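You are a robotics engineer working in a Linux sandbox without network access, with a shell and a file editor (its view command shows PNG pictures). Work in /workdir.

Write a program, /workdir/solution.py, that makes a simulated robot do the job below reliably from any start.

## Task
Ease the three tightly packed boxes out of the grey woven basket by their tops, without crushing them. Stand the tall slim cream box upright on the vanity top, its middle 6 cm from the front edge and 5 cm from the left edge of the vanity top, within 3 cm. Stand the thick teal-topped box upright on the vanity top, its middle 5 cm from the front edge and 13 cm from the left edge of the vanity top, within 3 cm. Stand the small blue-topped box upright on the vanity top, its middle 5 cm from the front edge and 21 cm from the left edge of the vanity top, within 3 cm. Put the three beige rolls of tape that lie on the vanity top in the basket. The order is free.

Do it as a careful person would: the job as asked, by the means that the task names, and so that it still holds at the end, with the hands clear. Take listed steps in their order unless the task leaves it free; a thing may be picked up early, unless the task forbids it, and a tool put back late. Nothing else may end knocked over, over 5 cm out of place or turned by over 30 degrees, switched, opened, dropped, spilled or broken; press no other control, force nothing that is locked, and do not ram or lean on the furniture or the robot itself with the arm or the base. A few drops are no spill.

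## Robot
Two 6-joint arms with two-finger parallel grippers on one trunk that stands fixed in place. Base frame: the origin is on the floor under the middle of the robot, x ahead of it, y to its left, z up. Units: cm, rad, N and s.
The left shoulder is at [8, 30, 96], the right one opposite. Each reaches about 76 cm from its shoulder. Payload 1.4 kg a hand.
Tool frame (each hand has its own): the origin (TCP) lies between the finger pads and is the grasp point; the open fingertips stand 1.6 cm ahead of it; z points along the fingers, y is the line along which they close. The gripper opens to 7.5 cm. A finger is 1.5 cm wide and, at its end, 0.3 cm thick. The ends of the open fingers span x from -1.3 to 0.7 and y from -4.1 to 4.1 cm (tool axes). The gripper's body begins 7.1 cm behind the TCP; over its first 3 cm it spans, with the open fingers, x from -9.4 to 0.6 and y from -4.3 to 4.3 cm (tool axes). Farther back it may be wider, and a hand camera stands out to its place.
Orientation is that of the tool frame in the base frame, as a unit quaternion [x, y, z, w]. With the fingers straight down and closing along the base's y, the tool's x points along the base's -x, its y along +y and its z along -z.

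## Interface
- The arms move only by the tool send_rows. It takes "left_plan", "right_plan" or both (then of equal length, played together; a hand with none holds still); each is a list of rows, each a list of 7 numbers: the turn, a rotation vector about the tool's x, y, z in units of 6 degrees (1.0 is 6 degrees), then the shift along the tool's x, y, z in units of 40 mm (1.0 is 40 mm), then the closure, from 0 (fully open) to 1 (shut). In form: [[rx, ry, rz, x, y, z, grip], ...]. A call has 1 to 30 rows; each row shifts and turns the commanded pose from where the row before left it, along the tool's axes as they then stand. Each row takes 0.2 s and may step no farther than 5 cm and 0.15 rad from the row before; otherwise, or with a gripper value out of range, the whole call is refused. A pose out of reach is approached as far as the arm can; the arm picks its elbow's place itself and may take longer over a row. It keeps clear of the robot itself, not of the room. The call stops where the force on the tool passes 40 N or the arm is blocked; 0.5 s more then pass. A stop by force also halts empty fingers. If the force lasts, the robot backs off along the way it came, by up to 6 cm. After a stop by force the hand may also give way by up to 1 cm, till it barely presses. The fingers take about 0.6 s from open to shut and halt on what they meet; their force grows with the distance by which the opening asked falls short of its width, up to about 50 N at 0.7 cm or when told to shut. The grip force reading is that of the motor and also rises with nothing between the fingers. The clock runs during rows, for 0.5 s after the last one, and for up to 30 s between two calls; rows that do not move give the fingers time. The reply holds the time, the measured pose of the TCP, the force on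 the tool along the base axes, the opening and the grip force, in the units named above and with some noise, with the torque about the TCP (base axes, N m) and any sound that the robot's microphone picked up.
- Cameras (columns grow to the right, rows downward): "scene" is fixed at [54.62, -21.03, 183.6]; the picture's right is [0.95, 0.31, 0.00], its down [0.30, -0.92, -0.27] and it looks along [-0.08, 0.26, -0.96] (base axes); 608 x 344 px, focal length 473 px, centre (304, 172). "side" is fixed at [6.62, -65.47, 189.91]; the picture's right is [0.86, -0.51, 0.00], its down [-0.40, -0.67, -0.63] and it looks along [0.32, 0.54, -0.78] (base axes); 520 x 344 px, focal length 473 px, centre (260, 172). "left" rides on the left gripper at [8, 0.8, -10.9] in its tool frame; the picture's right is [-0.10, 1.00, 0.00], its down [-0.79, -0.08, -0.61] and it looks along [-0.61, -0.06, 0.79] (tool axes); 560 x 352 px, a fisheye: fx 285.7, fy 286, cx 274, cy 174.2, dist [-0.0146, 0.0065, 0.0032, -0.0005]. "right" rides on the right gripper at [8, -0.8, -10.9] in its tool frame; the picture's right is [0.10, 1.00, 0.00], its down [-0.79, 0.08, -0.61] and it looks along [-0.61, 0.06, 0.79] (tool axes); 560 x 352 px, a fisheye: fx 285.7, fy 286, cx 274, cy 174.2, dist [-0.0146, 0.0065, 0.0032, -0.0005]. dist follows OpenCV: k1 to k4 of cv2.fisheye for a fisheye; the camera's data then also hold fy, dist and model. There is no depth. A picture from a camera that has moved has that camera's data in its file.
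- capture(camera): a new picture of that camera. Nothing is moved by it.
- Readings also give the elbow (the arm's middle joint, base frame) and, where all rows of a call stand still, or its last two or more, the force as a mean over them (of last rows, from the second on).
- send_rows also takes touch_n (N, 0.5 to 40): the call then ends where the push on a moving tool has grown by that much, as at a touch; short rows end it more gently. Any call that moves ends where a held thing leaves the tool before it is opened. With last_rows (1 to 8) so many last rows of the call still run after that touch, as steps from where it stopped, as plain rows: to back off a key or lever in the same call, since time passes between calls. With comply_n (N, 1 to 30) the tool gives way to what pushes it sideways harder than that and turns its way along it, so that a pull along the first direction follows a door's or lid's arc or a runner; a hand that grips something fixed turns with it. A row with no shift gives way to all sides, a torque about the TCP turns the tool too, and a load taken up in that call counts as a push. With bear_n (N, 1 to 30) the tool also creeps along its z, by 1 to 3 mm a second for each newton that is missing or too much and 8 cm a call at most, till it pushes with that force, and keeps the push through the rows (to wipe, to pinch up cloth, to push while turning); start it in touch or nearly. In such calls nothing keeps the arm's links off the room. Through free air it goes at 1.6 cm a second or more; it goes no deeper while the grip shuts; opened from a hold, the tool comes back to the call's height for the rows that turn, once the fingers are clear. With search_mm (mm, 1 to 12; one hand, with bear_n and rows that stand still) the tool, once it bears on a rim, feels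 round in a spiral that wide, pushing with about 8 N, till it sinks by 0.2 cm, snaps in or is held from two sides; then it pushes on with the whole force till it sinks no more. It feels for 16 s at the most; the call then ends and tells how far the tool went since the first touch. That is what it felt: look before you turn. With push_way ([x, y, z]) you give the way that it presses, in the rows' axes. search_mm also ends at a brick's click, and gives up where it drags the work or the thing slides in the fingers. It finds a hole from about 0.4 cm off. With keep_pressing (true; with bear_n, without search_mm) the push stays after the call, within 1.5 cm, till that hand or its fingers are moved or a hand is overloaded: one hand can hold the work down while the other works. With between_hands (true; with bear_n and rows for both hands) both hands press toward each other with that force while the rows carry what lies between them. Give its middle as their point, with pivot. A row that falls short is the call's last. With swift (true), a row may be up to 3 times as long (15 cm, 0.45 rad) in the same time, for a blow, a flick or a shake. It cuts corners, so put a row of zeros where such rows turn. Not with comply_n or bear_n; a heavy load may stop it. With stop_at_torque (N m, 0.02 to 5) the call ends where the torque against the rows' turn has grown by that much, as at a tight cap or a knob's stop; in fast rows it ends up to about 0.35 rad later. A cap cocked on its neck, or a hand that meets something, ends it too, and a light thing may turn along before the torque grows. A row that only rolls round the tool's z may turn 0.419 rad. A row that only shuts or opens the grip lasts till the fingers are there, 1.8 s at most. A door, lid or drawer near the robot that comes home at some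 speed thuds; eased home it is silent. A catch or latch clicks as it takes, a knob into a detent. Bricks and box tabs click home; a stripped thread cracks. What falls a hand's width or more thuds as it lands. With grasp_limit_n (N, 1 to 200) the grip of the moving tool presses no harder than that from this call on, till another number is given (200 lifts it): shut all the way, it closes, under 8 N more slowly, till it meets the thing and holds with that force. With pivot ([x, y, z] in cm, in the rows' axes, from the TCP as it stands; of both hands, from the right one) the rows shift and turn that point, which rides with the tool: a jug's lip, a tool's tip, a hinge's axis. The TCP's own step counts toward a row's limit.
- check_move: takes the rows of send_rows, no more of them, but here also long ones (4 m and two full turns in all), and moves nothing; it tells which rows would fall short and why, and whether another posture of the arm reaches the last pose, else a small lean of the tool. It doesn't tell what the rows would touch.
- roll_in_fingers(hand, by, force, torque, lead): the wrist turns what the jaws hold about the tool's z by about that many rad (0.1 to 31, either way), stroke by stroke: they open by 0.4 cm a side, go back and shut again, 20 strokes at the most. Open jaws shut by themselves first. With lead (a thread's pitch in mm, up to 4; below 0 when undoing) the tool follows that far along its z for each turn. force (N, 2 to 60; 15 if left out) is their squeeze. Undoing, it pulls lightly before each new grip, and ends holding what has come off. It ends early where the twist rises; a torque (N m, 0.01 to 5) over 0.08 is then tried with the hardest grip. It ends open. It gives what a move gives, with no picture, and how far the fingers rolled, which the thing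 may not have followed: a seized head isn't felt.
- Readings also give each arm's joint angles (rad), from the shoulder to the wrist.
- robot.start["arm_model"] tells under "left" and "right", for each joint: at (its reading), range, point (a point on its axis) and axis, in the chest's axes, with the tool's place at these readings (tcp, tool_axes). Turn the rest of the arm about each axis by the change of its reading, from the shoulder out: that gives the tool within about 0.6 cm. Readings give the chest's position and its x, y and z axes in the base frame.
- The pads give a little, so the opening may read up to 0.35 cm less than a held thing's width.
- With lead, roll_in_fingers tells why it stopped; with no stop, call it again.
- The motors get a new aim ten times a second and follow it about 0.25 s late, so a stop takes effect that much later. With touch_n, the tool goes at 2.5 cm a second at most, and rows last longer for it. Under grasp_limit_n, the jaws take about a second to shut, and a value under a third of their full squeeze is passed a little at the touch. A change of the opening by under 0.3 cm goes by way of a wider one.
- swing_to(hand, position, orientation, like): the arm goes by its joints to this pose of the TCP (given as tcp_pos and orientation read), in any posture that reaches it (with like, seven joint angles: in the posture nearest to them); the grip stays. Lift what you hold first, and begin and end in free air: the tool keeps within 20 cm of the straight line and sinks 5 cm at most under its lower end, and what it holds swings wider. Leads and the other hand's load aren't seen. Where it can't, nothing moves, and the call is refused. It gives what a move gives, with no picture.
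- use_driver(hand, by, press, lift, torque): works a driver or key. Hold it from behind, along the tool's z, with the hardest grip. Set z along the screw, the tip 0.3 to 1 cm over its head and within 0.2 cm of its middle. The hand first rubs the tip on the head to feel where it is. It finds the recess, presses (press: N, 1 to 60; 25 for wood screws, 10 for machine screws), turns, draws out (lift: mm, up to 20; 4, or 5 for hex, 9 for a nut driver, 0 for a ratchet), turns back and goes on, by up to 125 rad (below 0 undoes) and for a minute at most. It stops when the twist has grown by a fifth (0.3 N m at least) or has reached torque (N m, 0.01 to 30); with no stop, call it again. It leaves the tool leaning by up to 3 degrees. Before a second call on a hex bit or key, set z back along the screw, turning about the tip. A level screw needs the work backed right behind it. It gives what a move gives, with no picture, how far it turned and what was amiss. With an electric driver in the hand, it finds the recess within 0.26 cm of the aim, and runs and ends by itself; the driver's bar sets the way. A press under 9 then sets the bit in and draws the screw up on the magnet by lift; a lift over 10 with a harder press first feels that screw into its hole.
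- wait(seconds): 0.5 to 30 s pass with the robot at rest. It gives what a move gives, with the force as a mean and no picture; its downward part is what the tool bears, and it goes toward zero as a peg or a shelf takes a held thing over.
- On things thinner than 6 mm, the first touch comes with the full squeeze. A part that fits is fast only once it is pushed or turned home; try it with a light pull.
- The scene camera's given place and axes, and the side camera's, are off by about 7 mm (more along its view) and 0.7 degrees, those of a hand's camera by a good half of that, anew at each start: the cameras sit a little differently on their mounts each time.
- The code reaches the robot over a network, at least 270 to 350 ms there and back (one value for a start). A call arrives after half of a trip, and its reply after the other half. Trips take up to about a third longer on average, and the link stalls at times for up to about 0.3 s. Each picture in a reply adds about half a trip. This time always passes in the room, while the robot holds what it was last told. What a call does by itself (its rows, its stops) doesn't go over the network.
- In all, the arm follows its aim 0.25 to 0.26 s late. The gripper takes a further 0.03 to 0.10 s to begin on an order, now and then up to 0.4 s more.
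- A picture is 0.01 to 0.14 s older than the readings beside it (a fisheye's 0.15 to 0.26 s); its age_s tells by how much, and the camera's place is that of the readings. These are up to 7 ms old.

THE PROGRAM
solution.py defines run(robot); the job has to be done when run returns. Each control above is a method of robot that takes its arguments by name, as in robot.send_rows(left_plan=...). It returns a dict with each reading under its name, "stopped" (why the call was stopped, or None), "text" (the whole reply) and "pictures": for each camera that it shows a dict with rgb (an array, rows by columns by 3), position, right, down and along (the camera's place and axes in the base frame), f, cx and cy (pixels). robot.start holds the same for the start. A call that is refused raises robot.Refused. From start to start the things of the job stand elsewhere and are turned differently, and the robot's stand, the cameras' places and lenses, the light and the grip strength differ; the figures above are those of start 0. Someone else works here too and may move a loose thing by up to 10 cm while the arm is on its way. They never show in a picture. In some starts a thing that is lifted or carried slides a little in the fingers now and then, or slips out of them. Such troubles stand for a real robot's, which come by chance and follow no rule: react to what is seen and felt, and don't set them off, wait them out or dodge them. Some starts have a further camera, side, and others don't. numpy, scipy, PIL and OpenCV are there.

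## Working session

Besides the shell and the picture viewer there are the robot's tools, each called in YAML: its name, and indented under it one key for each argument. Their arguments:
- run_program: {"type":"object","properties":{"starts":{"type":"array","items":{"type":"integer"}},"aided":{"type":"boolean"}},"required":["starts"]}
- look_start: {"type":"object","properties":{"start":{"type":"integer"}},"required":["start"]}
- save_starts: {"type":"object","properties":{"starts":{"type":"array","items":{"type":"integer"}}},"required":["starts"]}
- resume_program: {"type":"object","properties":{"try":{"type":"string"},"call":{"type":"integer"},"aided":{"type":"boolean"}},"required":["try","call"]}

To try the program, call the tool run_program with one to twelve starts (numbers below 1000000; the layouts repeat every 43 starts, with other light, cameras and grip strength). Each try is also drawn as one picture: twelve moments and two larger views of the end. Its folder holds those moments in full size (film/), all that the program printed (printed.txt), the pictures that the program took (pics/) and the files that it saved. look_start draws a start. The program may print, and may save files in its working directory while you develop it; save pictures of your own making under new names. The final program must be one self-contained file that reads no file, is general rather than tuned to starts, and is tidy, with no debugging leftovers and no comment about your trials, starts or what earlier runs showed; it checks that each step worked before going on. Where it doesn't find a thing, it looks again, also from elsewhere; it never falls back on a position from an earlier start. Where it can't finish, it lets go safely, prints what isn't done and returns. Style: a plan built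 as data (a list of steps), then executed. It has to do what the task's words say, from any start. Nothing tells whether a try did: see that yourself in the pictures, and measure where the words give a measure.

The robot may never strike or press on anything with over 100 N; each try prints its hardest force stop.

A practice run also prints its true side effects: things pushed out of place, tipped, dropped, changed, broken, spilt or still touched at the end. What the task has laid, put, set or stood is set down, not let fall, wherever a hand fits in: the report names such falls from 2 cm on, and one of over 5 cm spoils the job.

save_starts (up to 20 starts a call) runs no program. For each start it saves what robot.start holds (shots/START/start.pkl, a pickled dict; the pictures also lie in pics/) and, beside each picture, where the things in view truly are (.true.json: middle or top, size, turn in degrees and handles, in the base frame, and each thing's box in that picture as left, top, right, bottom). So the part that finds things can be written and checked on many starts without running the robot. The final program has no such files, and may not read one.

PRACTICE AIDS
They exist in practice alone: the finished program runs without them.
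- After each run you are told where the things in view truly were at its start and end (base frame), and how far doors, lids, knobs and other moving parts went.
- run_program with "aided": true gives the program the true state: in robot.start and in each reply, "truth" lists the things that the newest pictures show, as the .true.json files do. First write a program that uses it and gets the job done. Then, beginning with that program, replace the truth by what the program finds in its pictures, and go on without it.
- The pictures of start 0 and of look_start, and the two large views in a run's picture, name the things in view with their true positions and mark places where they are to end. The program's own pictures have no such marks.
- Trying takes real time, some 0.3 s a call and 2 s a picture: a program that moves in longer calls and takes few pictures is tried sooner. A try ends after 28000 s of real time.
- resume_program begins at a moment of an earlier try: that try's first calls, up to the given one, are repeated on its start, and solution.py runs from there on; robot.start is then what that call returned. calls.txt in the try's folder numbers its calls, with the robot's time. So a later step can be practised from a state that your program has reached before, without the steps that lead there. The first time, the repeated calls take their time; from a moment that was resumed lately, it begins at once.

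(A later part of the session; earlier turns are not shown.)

run_program:
  starts: [108,101,104,110,97,121]
  aided: true

```text
start 108: the program ran to its end; ended at 400 s after 241 calls; force stops 0; side effects: none; picture: runs/028_start108/film.png
truly, at the start (base frame, cm): scent refill box middle [62.2, 6.2, 94.5], turned 0.0 degrees; vanity top left end top [61.0, 13.5, 85.0], turned -90.0 degrees; cotton buds box middle [62.2, 10.6, 92.8], turned 0.0 degrees; gauze box middle [62.2, 3.3, 90.3], turned 0.0 degrees; plaster tape roll middle [55.5, -2.5, 85.8], turned -90.0 degrees; woven basket middle [62.2, 7.5, 89.4], turned -90.0 degrees; plaster tape roll middle [49.7, -3.5, 85.8], turned -90.0 degrees; plaster tape roll middle [49.7, -11.2, 85.8], turned -6.0 degrees; hand brush middle [40.2, 53.2, 74.8], turned -90.0 degrees; dustpan middle [43.2, 53.2, 73.6], turned -90.0 degrees; hand cream sachet middle [60.0, -60.0, 85.2], turned -90.0 degrees; squeezed toothpaste tube middle [51.9, -69.0, 85.9], turned -90.0 degrees; candle glass middle [54.8, 40.8, 111.7], turned -90.0 degrees; squeezed toothpaste tube cap middle [58.8, -69.0, 86.7], turned -90.0 degrees; first aid tin middle [51.2, 51.8, 111.1], turned -90.0 degrees
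truly, at the end (base frame, cm): scent refill box middle [53.0, 20.8, 94.1], turned 10.0 degrees; vanity top left end top [61.0, 13.5, 85.0], turned -90.0 degrees; cotton buds box middle [51.7, 13.2, 92.4], turned 4.0 degrees; gauze box middle [52.9, 5.5, 89.9], turned -2.0 degrees; plaster tape roll middle [63.5, 6.8, 88.6], turned -65.0 degrees; woven basket middle [61.7, 8.0, 89.4], turned -92.0 degrees; plaster tape roll middle [59.3, 6.2, 87.0], turned 30.0 degrees; room spray bottle middle [55.4, 28.3, 117.9], turned -160.0 degrees; spray trigger middle [54.5, 30.8, 123.8], turned to -0.0 degrees (shut 0.0, open 22.0); squeezed toothpaste tube middle [51.9, -69.0, 85.9], turned -90.0 degrees; hand cream sachet middle [60.0, -60.0, 85.2], turned -90.0 degrees; candle glass middle [54.8, 40.8, 111.7], turned -90.0 degrees; squeezed toothpaste tube cap middle [58.8, -69.0, 86.7], turned -90.0 degrees
truly, parts that move: first aid tin lid turns from 0 (shut) to 100 (open) degrees: -0 at the start, -0 to -0 on the way, -0 at the end; spray trigger turns from 0 (shut) to 22 (open) degrees: -0 at the start, -0 to -0 on the way, -0 at the end; soap dispenser pump slides from 0 (shut) to 14 (open) mm: -0 at the start, -0 to -0 on the way, -0 at the end; heater stop valve turns from 0 (shut) to 90 (open) degrees: 90 at the start, 90 to 90 on the way, 90 at the end; left vanity door turns from 0 (shut) to 88 (open) degrees: 0 at the start, 0 to 0 on the way, 0 at the end; basin tap lever turns from 0 (shut) to 25 (open) degrees: -0 at the start, -0 to -0 on the way, -0 at the end; basin tap heat collar turns from 45 (shut) to -45 (open) degrees: 0 at the start, 0 to 0 on the way, 0 at the end
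stand the cream box 6 cm from the front edge and 5 cm from the left edge: a move was stopped: stopped in row 7 (left hand): the held thing left the tool; the commanded pose is now the measured one

start 101: the program ran to its end; ended at 342 s after 191 calls; force stops 0; side effects: none; picture: runs/028_start101/film.png
truly, at the start (base frame, cm): scent refill box middle [72.2, 2.2, 94.5], turned 0.0 degrees; vanity top left end top [71.0, 8.5, 85.0], turned -90.0 degrees; cotton buds box middle [72.2, 6.6, 92.8], turned 0.0 degrees; gauze box middle [72.2, -0.7, 90.3], turned 0.0 degrees; plaster tape roll middle [65.5, -6.5, 85.8], turned -90.0 degrees; woven basket middle [72.2, 3.5, 89.4], turned -90.0 degrees; plaster tape roll middle [59.7, -7.5, 85.8], turned -90.0 degrees; plaster tape roll middle [59.7, -13.5, 85.8], turned -90.0 degrees; hand brush middle [50.2, 48.2, 74.8], turned -90.0 degrees; dustpan middle [53.2, 48.2, 73.6], turned -90.0 degrees; candle glass middle [64.8, 35.8, 111.7], turned -90.0 degrees; first aid tin middle [61.2, 46.8, 111.1], turned -90.0 degrees; first aid tin lid middle [61.2, 46.8, 115.5], turned to -0.0 degrees (shut 0.0, open 100.0)
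truly, at the end (base frame, cm): scent refill box middle [61.8, 15.3, 94.1], turned 14.0 degrees; vanity top left end top [71.0, 8.5, 85.0], turned -90.0 degrees; cotton buds box middle [61.6, 8.1, 92.4], turned 5.0 degrees; gauze box middle [62.0, 0.0, 89.9], turned 1.0 degrees; plaster tape roll middle [69.7, 2.7, 88.6], turned -80.0 degrees; woven basket middle [71.8, 3.8, 89.4], turned -89.0 degrees; plaster tape roll middle [74.1, 2.9, 87.0], turned -98.0 degrees; plaster tape roll middle [69.5, 1.5, 86.2], turned -110.0 degrees; room spray bottle middle [65.4, 23.3, 117.9], turned -160.0 degrees; first aid tin middle [61.2, 46.8, 111.1], turned -90.0 degrees; candle glass middle [64.8, 35.8, 111.7], turned -90.0 degrees; spray trigger middle [64.5, 25.8, 123.8], turned to -0.0 degrees (shut 0.0, open 22.0); first aid tin lid middle [61.2, 46.8, 115.5], turned to -0.0 degrees (shut 0.0, open 100.0); hand brush middle [50.2, 48.2, 74.8], turned -90.0 degrees
truly, parts that move: first aid tin lid turns from 0 (shut) to 100 (open) degrees: -0 at the start, -0 to -0 on the way, -0 at the end; spray trigger turns from 0 (shut) to 22 (open) degrees: -0 at the start, -0 to -0 on the way, -0 at the end; soap dispenser pump slides from 0 (shut) to 14 (open) mm: -0 at the start, -0 to -0 on the way, -0 at the end; heater stop valve turns from 0 (shut) to 90 (open) degrees: 90 at the start, 90 to 90 on the way, 90 at the end; green purge knob turns from 0 (shut) to 90 (open) degrees: 0 at the start, 0 to 0 on the way, 0 at the end; basin tap lever turns from 0 (shut) to 25 (open) degrees: -0 at the start, -0 to -0 on the way, -0 at the end; left vanity door turns from 0 (shut) to 88 (open) degrees: 0 at the start, 0 to 0 on the way, 0 at the end

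start 104: the program ran to its end; ended at 354 s after 217 calls; force stops 0; side effects: none; picture: runs/028_start104/film.png
truly, at the start (base frame, cm): scent refill box middle [72.2, 12.7, 94.5], turned 0.0 degrees; vanity top left end top [71.0, 18.5, 85.0], turned -90.0 degrees; cotton buds box middle [72.2, 17.1, 92.8], turned 0.0 degrees; gauze box middle [72.2, 9.8, 90.3], turned 0.0 degrees; plaster tape roll middle [65.5, 4.0, 85.8], turned -90.0 degrees; woven basket middle [72.2, 14.0, 89.4], turned -90.0 degrees; plaster tape roll middle [59.7, 3.0, 85.8], turned -90.0 degrees; plaster tape roll middle [60.9, -3.9, 85.8], turned -1.0 degrees; hand cream sachet middle [70.0, -55.0, 85.2], turned -90.0 degrees; squeezed toothpaste tube middle [61.9, -64.0, 85.9], turned -90.0 degrees; hand brush middle [50.2, 58.2, 74.8], turned -90.0 degrees; candle glass middle [64.8, 45.8, 111.7], turned -90.0 degrees; dustpan middle [53.2, 58.2, 73.6], turned -90.0 degrees; room spray bottle middle [65.4, 33.3, 117.9], turned -160.0 degrees
truly, at the end (base frame, cm): scent refill box middle [62.5, 25.4, 94.1], turned 13.0 degrees; vanity top left end top [71.0, 18.5, 85.0], turned -90.0 degrees; cotton buds box middle [61.9, 17.8, 92.4], turned 5.0 degrees; gauze box middle [61.8, 10.1, 89.9], turned 0.0 degrees; plaster tape roll middle [74.5, 10.2, 88.1], turned -135.0 degrees; woven basket middle [72.0, 14.1, 89.4], turned -90.0 degrees; plaster tape roll middle [74.1, 14.6, 86.2], turned -178.0 degrees; plaster tape roll middle [70.3, 11.0, 86.2], turned 65.0 degrees; room spray bottle middle [65.4, 33.3, 117.9], turned -160.0 degrees; spray trigger middle [64.5, 35.8, 123.8], turned to -0.0 degrees (shut 0.0, open 22.0); candle glass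 middle [64.8, 45.8, 111.7], turned -90.0 degrees; squeezed toothpaste tube middle [61.9, -64.0, 85.9], turned -90.0 degrees
truly, parts that move: spray trigger turns from 0 (shut) to 22 (open) degrees: -0 at the start, -0 to -0 on the way, -0 at the end; soap dispenser pump slides from 0 (shut) to 14 (open) mm: -0 at the start, -0 to -0 on the way, -0 at the end; first aid tin lid turns from 0 (shut) to 100 (open) degrees: -0 at the start, -0 to -0 on the way, -0 at the end; heater stop valve turns from 0 (shut) to 90 (open) degrees: 90 at the start, 90 to 90 on the way, 90 at the end; green purge knob turns from 0 (shut) to 90 (open) degrees: 0 at the start, 0 to 0 on the way, 0 at the end; basin tap lever turns from 0 (shut) to 25 (open) degrees: -0 at the start, -0 to -0 on the way, -0 at the end; basin tap heat collar turns from 45 (shut) to -45 (open) degrees: 0 at the start, 0 to 0 on the way, 0 at the end; left vanity door turns from 0 (shut) to 88 (open) degrees: 0 at the start, 0 to 0 on the way, 0 at the end

start 110: the program ran to its end; ended at 365 s after 205 calls; force stops 0; side effects: none; picture: runs/028_start110/film.png
truly, at the start (base frame, cm): scent refill box middle [67.2, -2.9, 94.5], turned 0.0 degrees; vanity top left end top [66.0, 3.5, 85.0], turned -90.0 degrees; cotton buds box middle [67.2, 1.5, 92.8], turned 0.0 degrees; gauze box middle [67.2, -5.8, 90.3], turned 0.0 degrees; plaster tape roll middle [60.5, -11.6, 85.8], turned -90.0 degrees; woven basket middle [67.2, -1.6, 89.4], turned -90.0 degrees; plaster tape roll middle [54.7, -12.6, 85.8], turned -90.0 degrees; plaster tape roll middle [55.5, -21.0, 85.8], turned 84.0 degrees; hand brush middle [45.2, 43.2, 74.8], turned -90.0 degrees; dustpan middle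 [48.2, 43.2, 73.6], turned -90.0 degrees; first aid tin middle [56.2, 41.8, 111.1], turned -90.0 degrees; candle glass middle [59.8, 30.8, 111.7], turned -90.0 degrees; first aid tin lid middle [56.2, 41.8, 115.5], turned to -0.0 degrees (shut 0.0, open 100.0); room spray bottle middle [60.4, 18.3, 117.9], turned -160.0 degrees; toothpaste box middle [58.4, 51.4, 113.0], turned -87.0 degrees
truly, at the end (base frame, cm): scent refill box middle [57.5, 10.4, 94.1], turned 12.0 degrees; vanity top left end top [66.0, 3.5, 85.0], turned -90.0 degrees; cotton buds box middle [56.8, 2.7, 92.4], turned 5.0 degrees; gauze box middle [56.4, -5.1, 89.9], turned -1.0 degrees; plaster tape roll middle [69.5, 0.0, 89.4], turned -66.0 degrees; woven basket middle [67.0, -1.7, 89.4], turned -89.0 degrees; plaster tape roll middle [67.2, -2.7, 86.2], turned -64.0 degrees; plaster tape roll middle [67.8, -1.6, 87.8], turned 161.0 degrees; first aid tin middle [56.2, 41.8, 111.1], turned -90.0 degrees; candle glass middle [59.8, 30.8, 111.7], turned -90.0 degrees; first aid tin lid middle [56.2, 41.8, 115.5], turned to -0.0 degrees (shut 0.0, open 100.0); room spray bottle middle [60.4, 18.3, 117.9], turned -160.0 degrees; toothpaste box middle [58.4, 51.4, 113.0], turned -87.0 degrees; hand brush middle [45.2, 43.2, 74.8], turned -90.0 degrees; spray trigger middle [59.5, 20.8, 123.8], turned to -0.0 degrees (shut 0.0, open 22.0); dustpan middle [48.2, 43.2, 73.6], turned -90.0 degrees
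truly, parts that move: first aid tin lid turns from 0 (shut) to 100 (open) degrees: -0 at the start, -0 to -0 on the way, -0 at the end; spray trigger turns from 0 (shut) to 22 (open) degrees: -0 at the start, -0 to -0 on the way, -0 at the end; soap dispenser pump slides from 0 (shut) to 14 (open) mm: -0 at the start, -0 to -0 on the way, -0 at the end; heater stop valve turns from 0 (shut) to 90 (open) degrees: 90 at the start, 90 to 90 on the way, 90 at the end; green purge knob turns from 0 (shut) to 90 (open) degrees: 0 at the start, 0 to 0 on the way, 0 at the end

start 97: the program ran to its end; ended at 340 s after 189 calls; force stops 0; side effects: none; picture: runs/028_start97/film.png
truly, at the start (base frame, cm): scent refill box middle [62.2, 11.2, 94.5], turned 0.0 degrees; vanity top left end top [61.0, 18.5, 85.0], turned -90.0 degrees; cotton buds box middle [62.2, 15.6, 92.8], turned 0.0 degrees; gauze box middle [62.2, 8.3, 90.3], turned 0.0 degrees; plaster tape roll middle [55.5, 2.5, 85.8], turned -90.0 degrees; woven basket middle [62.2, 12.5, 89.4], turned -90.0 degrees; plaster tape roll middle [49.7, 1.5, 85.8], turned -90.0 degrees; plaster tape roll middle [49.3, -6.8, 85.8], turned 14.0 degrees; hand cream sachet middle [60.0, -55.0, 85.2], turned -90.0 degrees; room spray bottle middle [55.4, 33.3, 117.9], turned -160.0 degrees; candle glass middle [54.8, 45.8, 111.7], turned -90.0 degrees; squeezed toothpaste tube middle [51.9, -64.0, 85.9], turned -90.0 degrees; squeezed toothpaste tube cap middle [58.8, -64.0, 86.7], turned -90.0 degrees; first aid tin middle [51.2, 56.8, 111.1], turned -90.0 degrees; hand brush middle [40.2, 58.2, 74.8], turned -90.0 degrees; dustpan middle [43.2, 58.2, 73.6], turned -90.0 degrees
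truly, at the end (base frame, cm): scent refill box middle [52.1, 25.6, 94.1], turned 13.0 degrees; vanity top left end top [61.0, 18.5, 85.0], turned -90.0 degrees; cotton buds box middle [51.8, 18.0, 92.4], turned 5.0 degrees; gauze box middle [51.9, 9.9, 89.9], turned 0.0 degrees; plaster tape roll middle [64.4, 12.3, 88.9], turned -67.0 degrees; woven basket middle [61.9, 12.6, 89.4], turned -90.0 degrees; plaster tape roll middle [64.1, 12.5, 87.2], turned -59.0 degrees; plaster tape roll middle [60.4, 12.0, 86.2], turned 48.0 degrees; room spray bottle middle [55.4, 33.3, 117.9], turned -160.0 degrees; squeezed toothpaste tube middle [51.9, -64.0, 85.9], turned -90.0 degrees; spray trigger middle [54.5, 35.8, 123.8], turned to -0.0 degrees (shut 0.0, open 22.0); hand cream sachet middle [60.0, -55.0, 85.2], turned -90.0 degrees; squeezed toothpaste tube cap middle [58.8, -64.0, 86.7], turned -90.0 degrees; candle glass middle [54.8, 45.8, 111.7], turned -90.0 degrees
truly, parts that move: spray trigger turns from 0 (shut) to 22 (open) degrees: -0 at the start, -0 to -0 on the way, -0 at the end; soap dispenser pump slides from 0 (shut) to 14 (open) mm: -0 at the start, -0 to -0 on the way, -0 at the end; first aid tin lid turns from 0 (shut) to 100 (open) degrees: -0 at the start, -0 to -0 on the way, -0 at the end; basin tap lever turns from 0 (shut) to 25 (open) degrees: -0 at the start, -0 to -0 on the way, -0 at the end; left vanity door turns from 0 (shut) to 88 (open) degrees: 0 at the start, 0 to 0 on the way, 0 at the end; basin tap heat collar turns from 45 (shut) to -45 (open) degrees: 0 at the start, 0 to 0 on the way, 0 at the end

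start 121: the program ran to its end; ended at 346 s after 187 calls; force stops 0; side effects: none; picture: runs/028_start121/film.png
truly, at the start (base frame, cm): scent refill box middle [62.2, 2.7, 94.5], turned 0.0 degrees; vanity top left end top [61.0, 8.5, 85.0], turned -90.0 degrees; cotton buds box middle [62.2, 7.1, 92.8], turned 0.0 degrees; gauze box middle [62.2, -0.2, 90.3], turned 0.0 degrees; plaster tape roll middle [55.5, -6.0, 85.8], turned -90.0 degrees; woven basket middle [62.2, 4.0, 89.4], turned -90.0 degrees; plaster tape roll middle [49.7, -7.0, 85.8], turned -90.0 degrees; plaster tape roll middle [49.7, -17.4, 85.8], turned -9.0 degrees; hand brush middle [40.2, 48.2, 74.8], turned -90.0 degrees; dustpan middle [43.2, 48.2, 73.6], turned -90.0 degrees; hand cream sachet middle [60.0, -65.0, 85.2], turned -90.0 degrees; candle glass middle [54.8, 35.8, 111.7], turned -90.0 degrees; first aid tin middle [51.2, 46.8, 111.1], turned -90.0 degrees
truly, at the end (base frame, cm): scent refill box middle [52.8, 15.7, 94.1], turned 12.0 degrees; vanity top left end top [61.0, 8.5, 85.0], turned -90.0 degrees; cotton buds box middle [51.7, 8.3, 92.4], turned 4.0 degrees; gauze box middle [52.0, 0.1, 89.9], turned -1.0 degrees; plaster tape roll middle [61.8, 4.3, 89.4], turned -55.0 degrees; woven basket middle [61.8, 4.4, 89.4], turned -90.0 degrees; plaster tape roll middle [62.9, 4.3, 86.2], turned -68.0 degrees; plaster tape roll middle [61.9, 3.7, 87.8], turned 52.0 degrees; candle glass middle [54.8, 35.8, 111.7], turned -90.0 degrees; first aid tin middle [51.2, 46.8, 111.1], turned -90.0 degrees; room spray bottle middle [55.4, 23.3, 117.9], turned -160.0 degrees; first aid tin lid middle [51.2, 46.8, 115.5], turned to -0.0 degrees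 (shut 0.0, open 100.0); spray trigger middle [54.5, 25.8, 123.8], turned to -0.0 degrees (shut 0.0, open 22.0); toothpaste box middle [53.4, 56.4, 113.0], turned -87.0 degrees; eucalyptus lotion bottle middle [61.5, 45.2, 115.9], turned -70.0 degrees; hand brush middle [40.2, 48.2, 74.8], turned -90.0 degrees
truly, parts that move: first aid tin lid turns from 0 (shut) to 100 (open) degrees: -0 at the start, -0 to -0 on the way, -0 at the end; spray trigger turns from 0 (shut) to 22 (open) degrees: -0 at the start, -0 to -0 on the way, -0 at the end; soap dispenser pump slides from 0 (shut) to 14 (open) mm: -0 at the start, -0 to -0 on the way, -0 at the end; green purge knob turns from 0 (shut) to 90 (open) degrees: 0 at the start, 0 to 0 on the way, 0 at the end; heater stop valve turns from 0 (shut) to 90 (open) degrees: 90 at the start, 90 to 90 on the way, 90 at the end
```

```bash
cd /workdir && ./lg2 028; ./lg 028_start108 | head -120
```

```text
## /workdir/runs/028_start101 survey shift [0.2 0.0 0.0] F,L off [-0.1 0.1] ['scene', 'side'] [] 7 end t 339.2
## /workdir/runs/028_start104 survey shift [0.5 -1.0 0.0] F,L off [-0.1 0.0] ['scene', 'side'] []  end t 352.1
   TROUBLE in plan_drop the hand cannot get to the basket
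   TROUBLE in plan_drop the hand cannot get to the basket
   TROUBLE in plan_drop the hand cannot get to the basket
## /workdir/runs/028_start108 survey shift [1.2 1.7 0.0] F,L off [-0.0 0.1] ['scene', 'side'] [] 7 end t 397.3
   STOP 40.8 stopped in row 7 (left hand): the held thing left the tool; the commanded pose is now the measured one
   TROUBLE in move a move was stopped: stopped in row 7 (left hand): the held thing left the tool; the commanded pose is now the measured one
   TROUBLE in stand_box a move was stopped: stopped in row 7 (left hand): the held thing left the tool; the commanded pose is now the measured one
== recover t41
    seek cream 0.53 [63.0 8.1 94.1] 0
## /workdir/runs/028_start110 survey shift [0.3 -1.6 0.0] F,L off [-0.5 -0.2] ['scene', 'side'] [] end t 362.5
## /workdir/runs/028_start121 survey shift [-1.3 0.6 0.0] F,L off [0.2 -0.0] ['scene', 'side'] []  end t 344.2
## /workdir/runs/028_start97 survey shift [0.5 0.4 0.0] F,L off [-0.1 -0.0] ['scene', 'side'] []  end t 337.7
    GONE basket #71 1
#### /workdir/runs/028_start108
    seek roll 1 0.73 [50.8 -2.0 85.8] 0
    seek roll 2 0.71 [56.6 -1.0 85.8] 0
    seek roll 3 0.71 [50.8 -9.8 85.8] 0
  survey shift [1.2 1.7 0.0] F,L off [-0.0 0.1] ['scene', 'side'] [] 7s
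== stand_box cream t13
== use left t13
  plan_box ((72, 0.5, 3.0), 42) 1.4s
  take cream gap 2.92
   STOP 40.8 stopped in row 7 (left hand): the held thing left the tool; the commanded pose is now the measured one
   TROUBLE in move a move was stopped: stopped in row 7 (left hand): the held thing left the tool; the commanded pose is now the measured one
   TROUBLE in stand_box a move was stopped: stopped in row 7 (left hand): the held thing left the tool; the commanded pose is now the measured one
== recover t41
== overview t44
      ~cream [61.9, 6.5, 94.5] -1.0 0
    seek cream 0.53 [63.0 8.1 94.1] 0
== stand_box cream t52
== use left t52
  plan_box ((72, 0.5, 3.0), 42) 1.6s
  take cream gap 2.95
      ~cream [61.9, 6.5, 99.6] -2.0 1
      ~teal [62.1, 10.9, 92.8] -1.0 0
    load 0.54 depth 3.2 tilt 4 off[-0.6 -0.0 -0.1] 0.2s
      ~cream [61.8, 6.6, 104.3] -2.0 0
      ~cream [61.6, 6.7, 107.5] -2.0 0
      ~cream [51.1, 5.7, 107.8] -2.0 0
      ~cream [51.9, 20.9, 97.0] 11.0 4
      ~cream [52.4, 21.1, 95.1] 12.0 5
      ~cream [52.5, 20.8, 94.3] 12.0 3
      ~cream [53.0, 20.8, 94.1] 10.0 0
== stand_box teal t113
== use left t113
  plan_box ((87, 0.5, 4.0), 42) 1.9s
  take teal gap 5.3
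      ~teal [61.8, 11.1, 96.6] -2.0 2
      ~blue [61.5, 3.9, 90.3] -1.0 0
      ~basket [61.6, 8.1, 89.4] -91.0 0
      ~teal [61.8, 11.1, 101.5] -1.0 1
      ~teal [62.0, 11.1, 105.3] -2.0 1
      ~teal [50.7, 11.2, 105.3] -1.0 1
      ~teal [51.3, 13.2, 95.2] 3.0 0
      ~teal [51.3, 13.5, 93.0] 3.0 1
      ~teal [51.7, 13.4, 92.5] 4.0 1
== stand_box blue t171
== use left t171
  plan_box ((69, 0.5, 1.1), 42) 1.5s
  take blue gap 2.3
      ~blue [61.6, 3.7, 96.5] -1.0 1
    load 0.79 depth 1.6 tilt 10 off[-0.1 -0.1 0.0] 0.2s
      ~blue [61.6, 3.8, 101.7] -1.0 1
    load 0.81 depth 1.4 tilt 11 off[0.0 -0.2 -0.1] 0.2s
      ~blue [61.5, 3.8, 103.9] -1.0 1
    load 0.83 depth 1.3 tilt 8 off[0.2 -0.2 -0.0] 0.2s
      ~blue [51.8, 3.5, 103.9] -2.0 1
    load 0.76 depth 1.4 tilt 7 off[0.3 -0.0 0.4] 0.3s
      ~blue [51.0, 5.4, 92.6] -2.0 7
      ~blue [51.1, 5.8, 90.8] -2.0 8
      ~blue [51.8, 5.6, 90.3] -1.0 9
    load 0.80 depth 1.3 tilt -5 off[0.3 -0.6 0.1] 0.2s
      ~blue [52.9, 5.5, 89.9] -2.0 0
== stow_roll t234
== use left t234
  take roll 1 gap 5.03
    route slow 2.4s 3
      ~roll [62.6, 6.9, 95.1] 12
    load 0.60 depth 1.9 tilt -10 off[-0.3 0.0 0.9] 0.2s
    move [63.6 8.6 97.2] left [0.49 -0.10 1.32] gap 4.97 {'speed': 1.0}
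      ~roll [64.0, 7.4, 86.2] 0
== stow_roll t280
== use left t280
    route slow 2.5s 3
  take roll 3 gap 5.1
    route slow 2.0s 3
      ~roll [62.6, 7.1, 96.0] 11
    load 0.75 depth 1.5 tilt -10 off[-0.3 0.1 0.3] 0.1s
      ~roll [59.7, 6.3, 87.1] 22
== stow_roll t341
== use left t341
  take roll 2 gap 5.12
      ~roll [62.7, 7.5, 96.1] 0
      ~roll [63.5, 6.8, 88.6] 20
      ~roll [59.3, 6.2, 87.0] 20
== overview t387
end t 397.3
```

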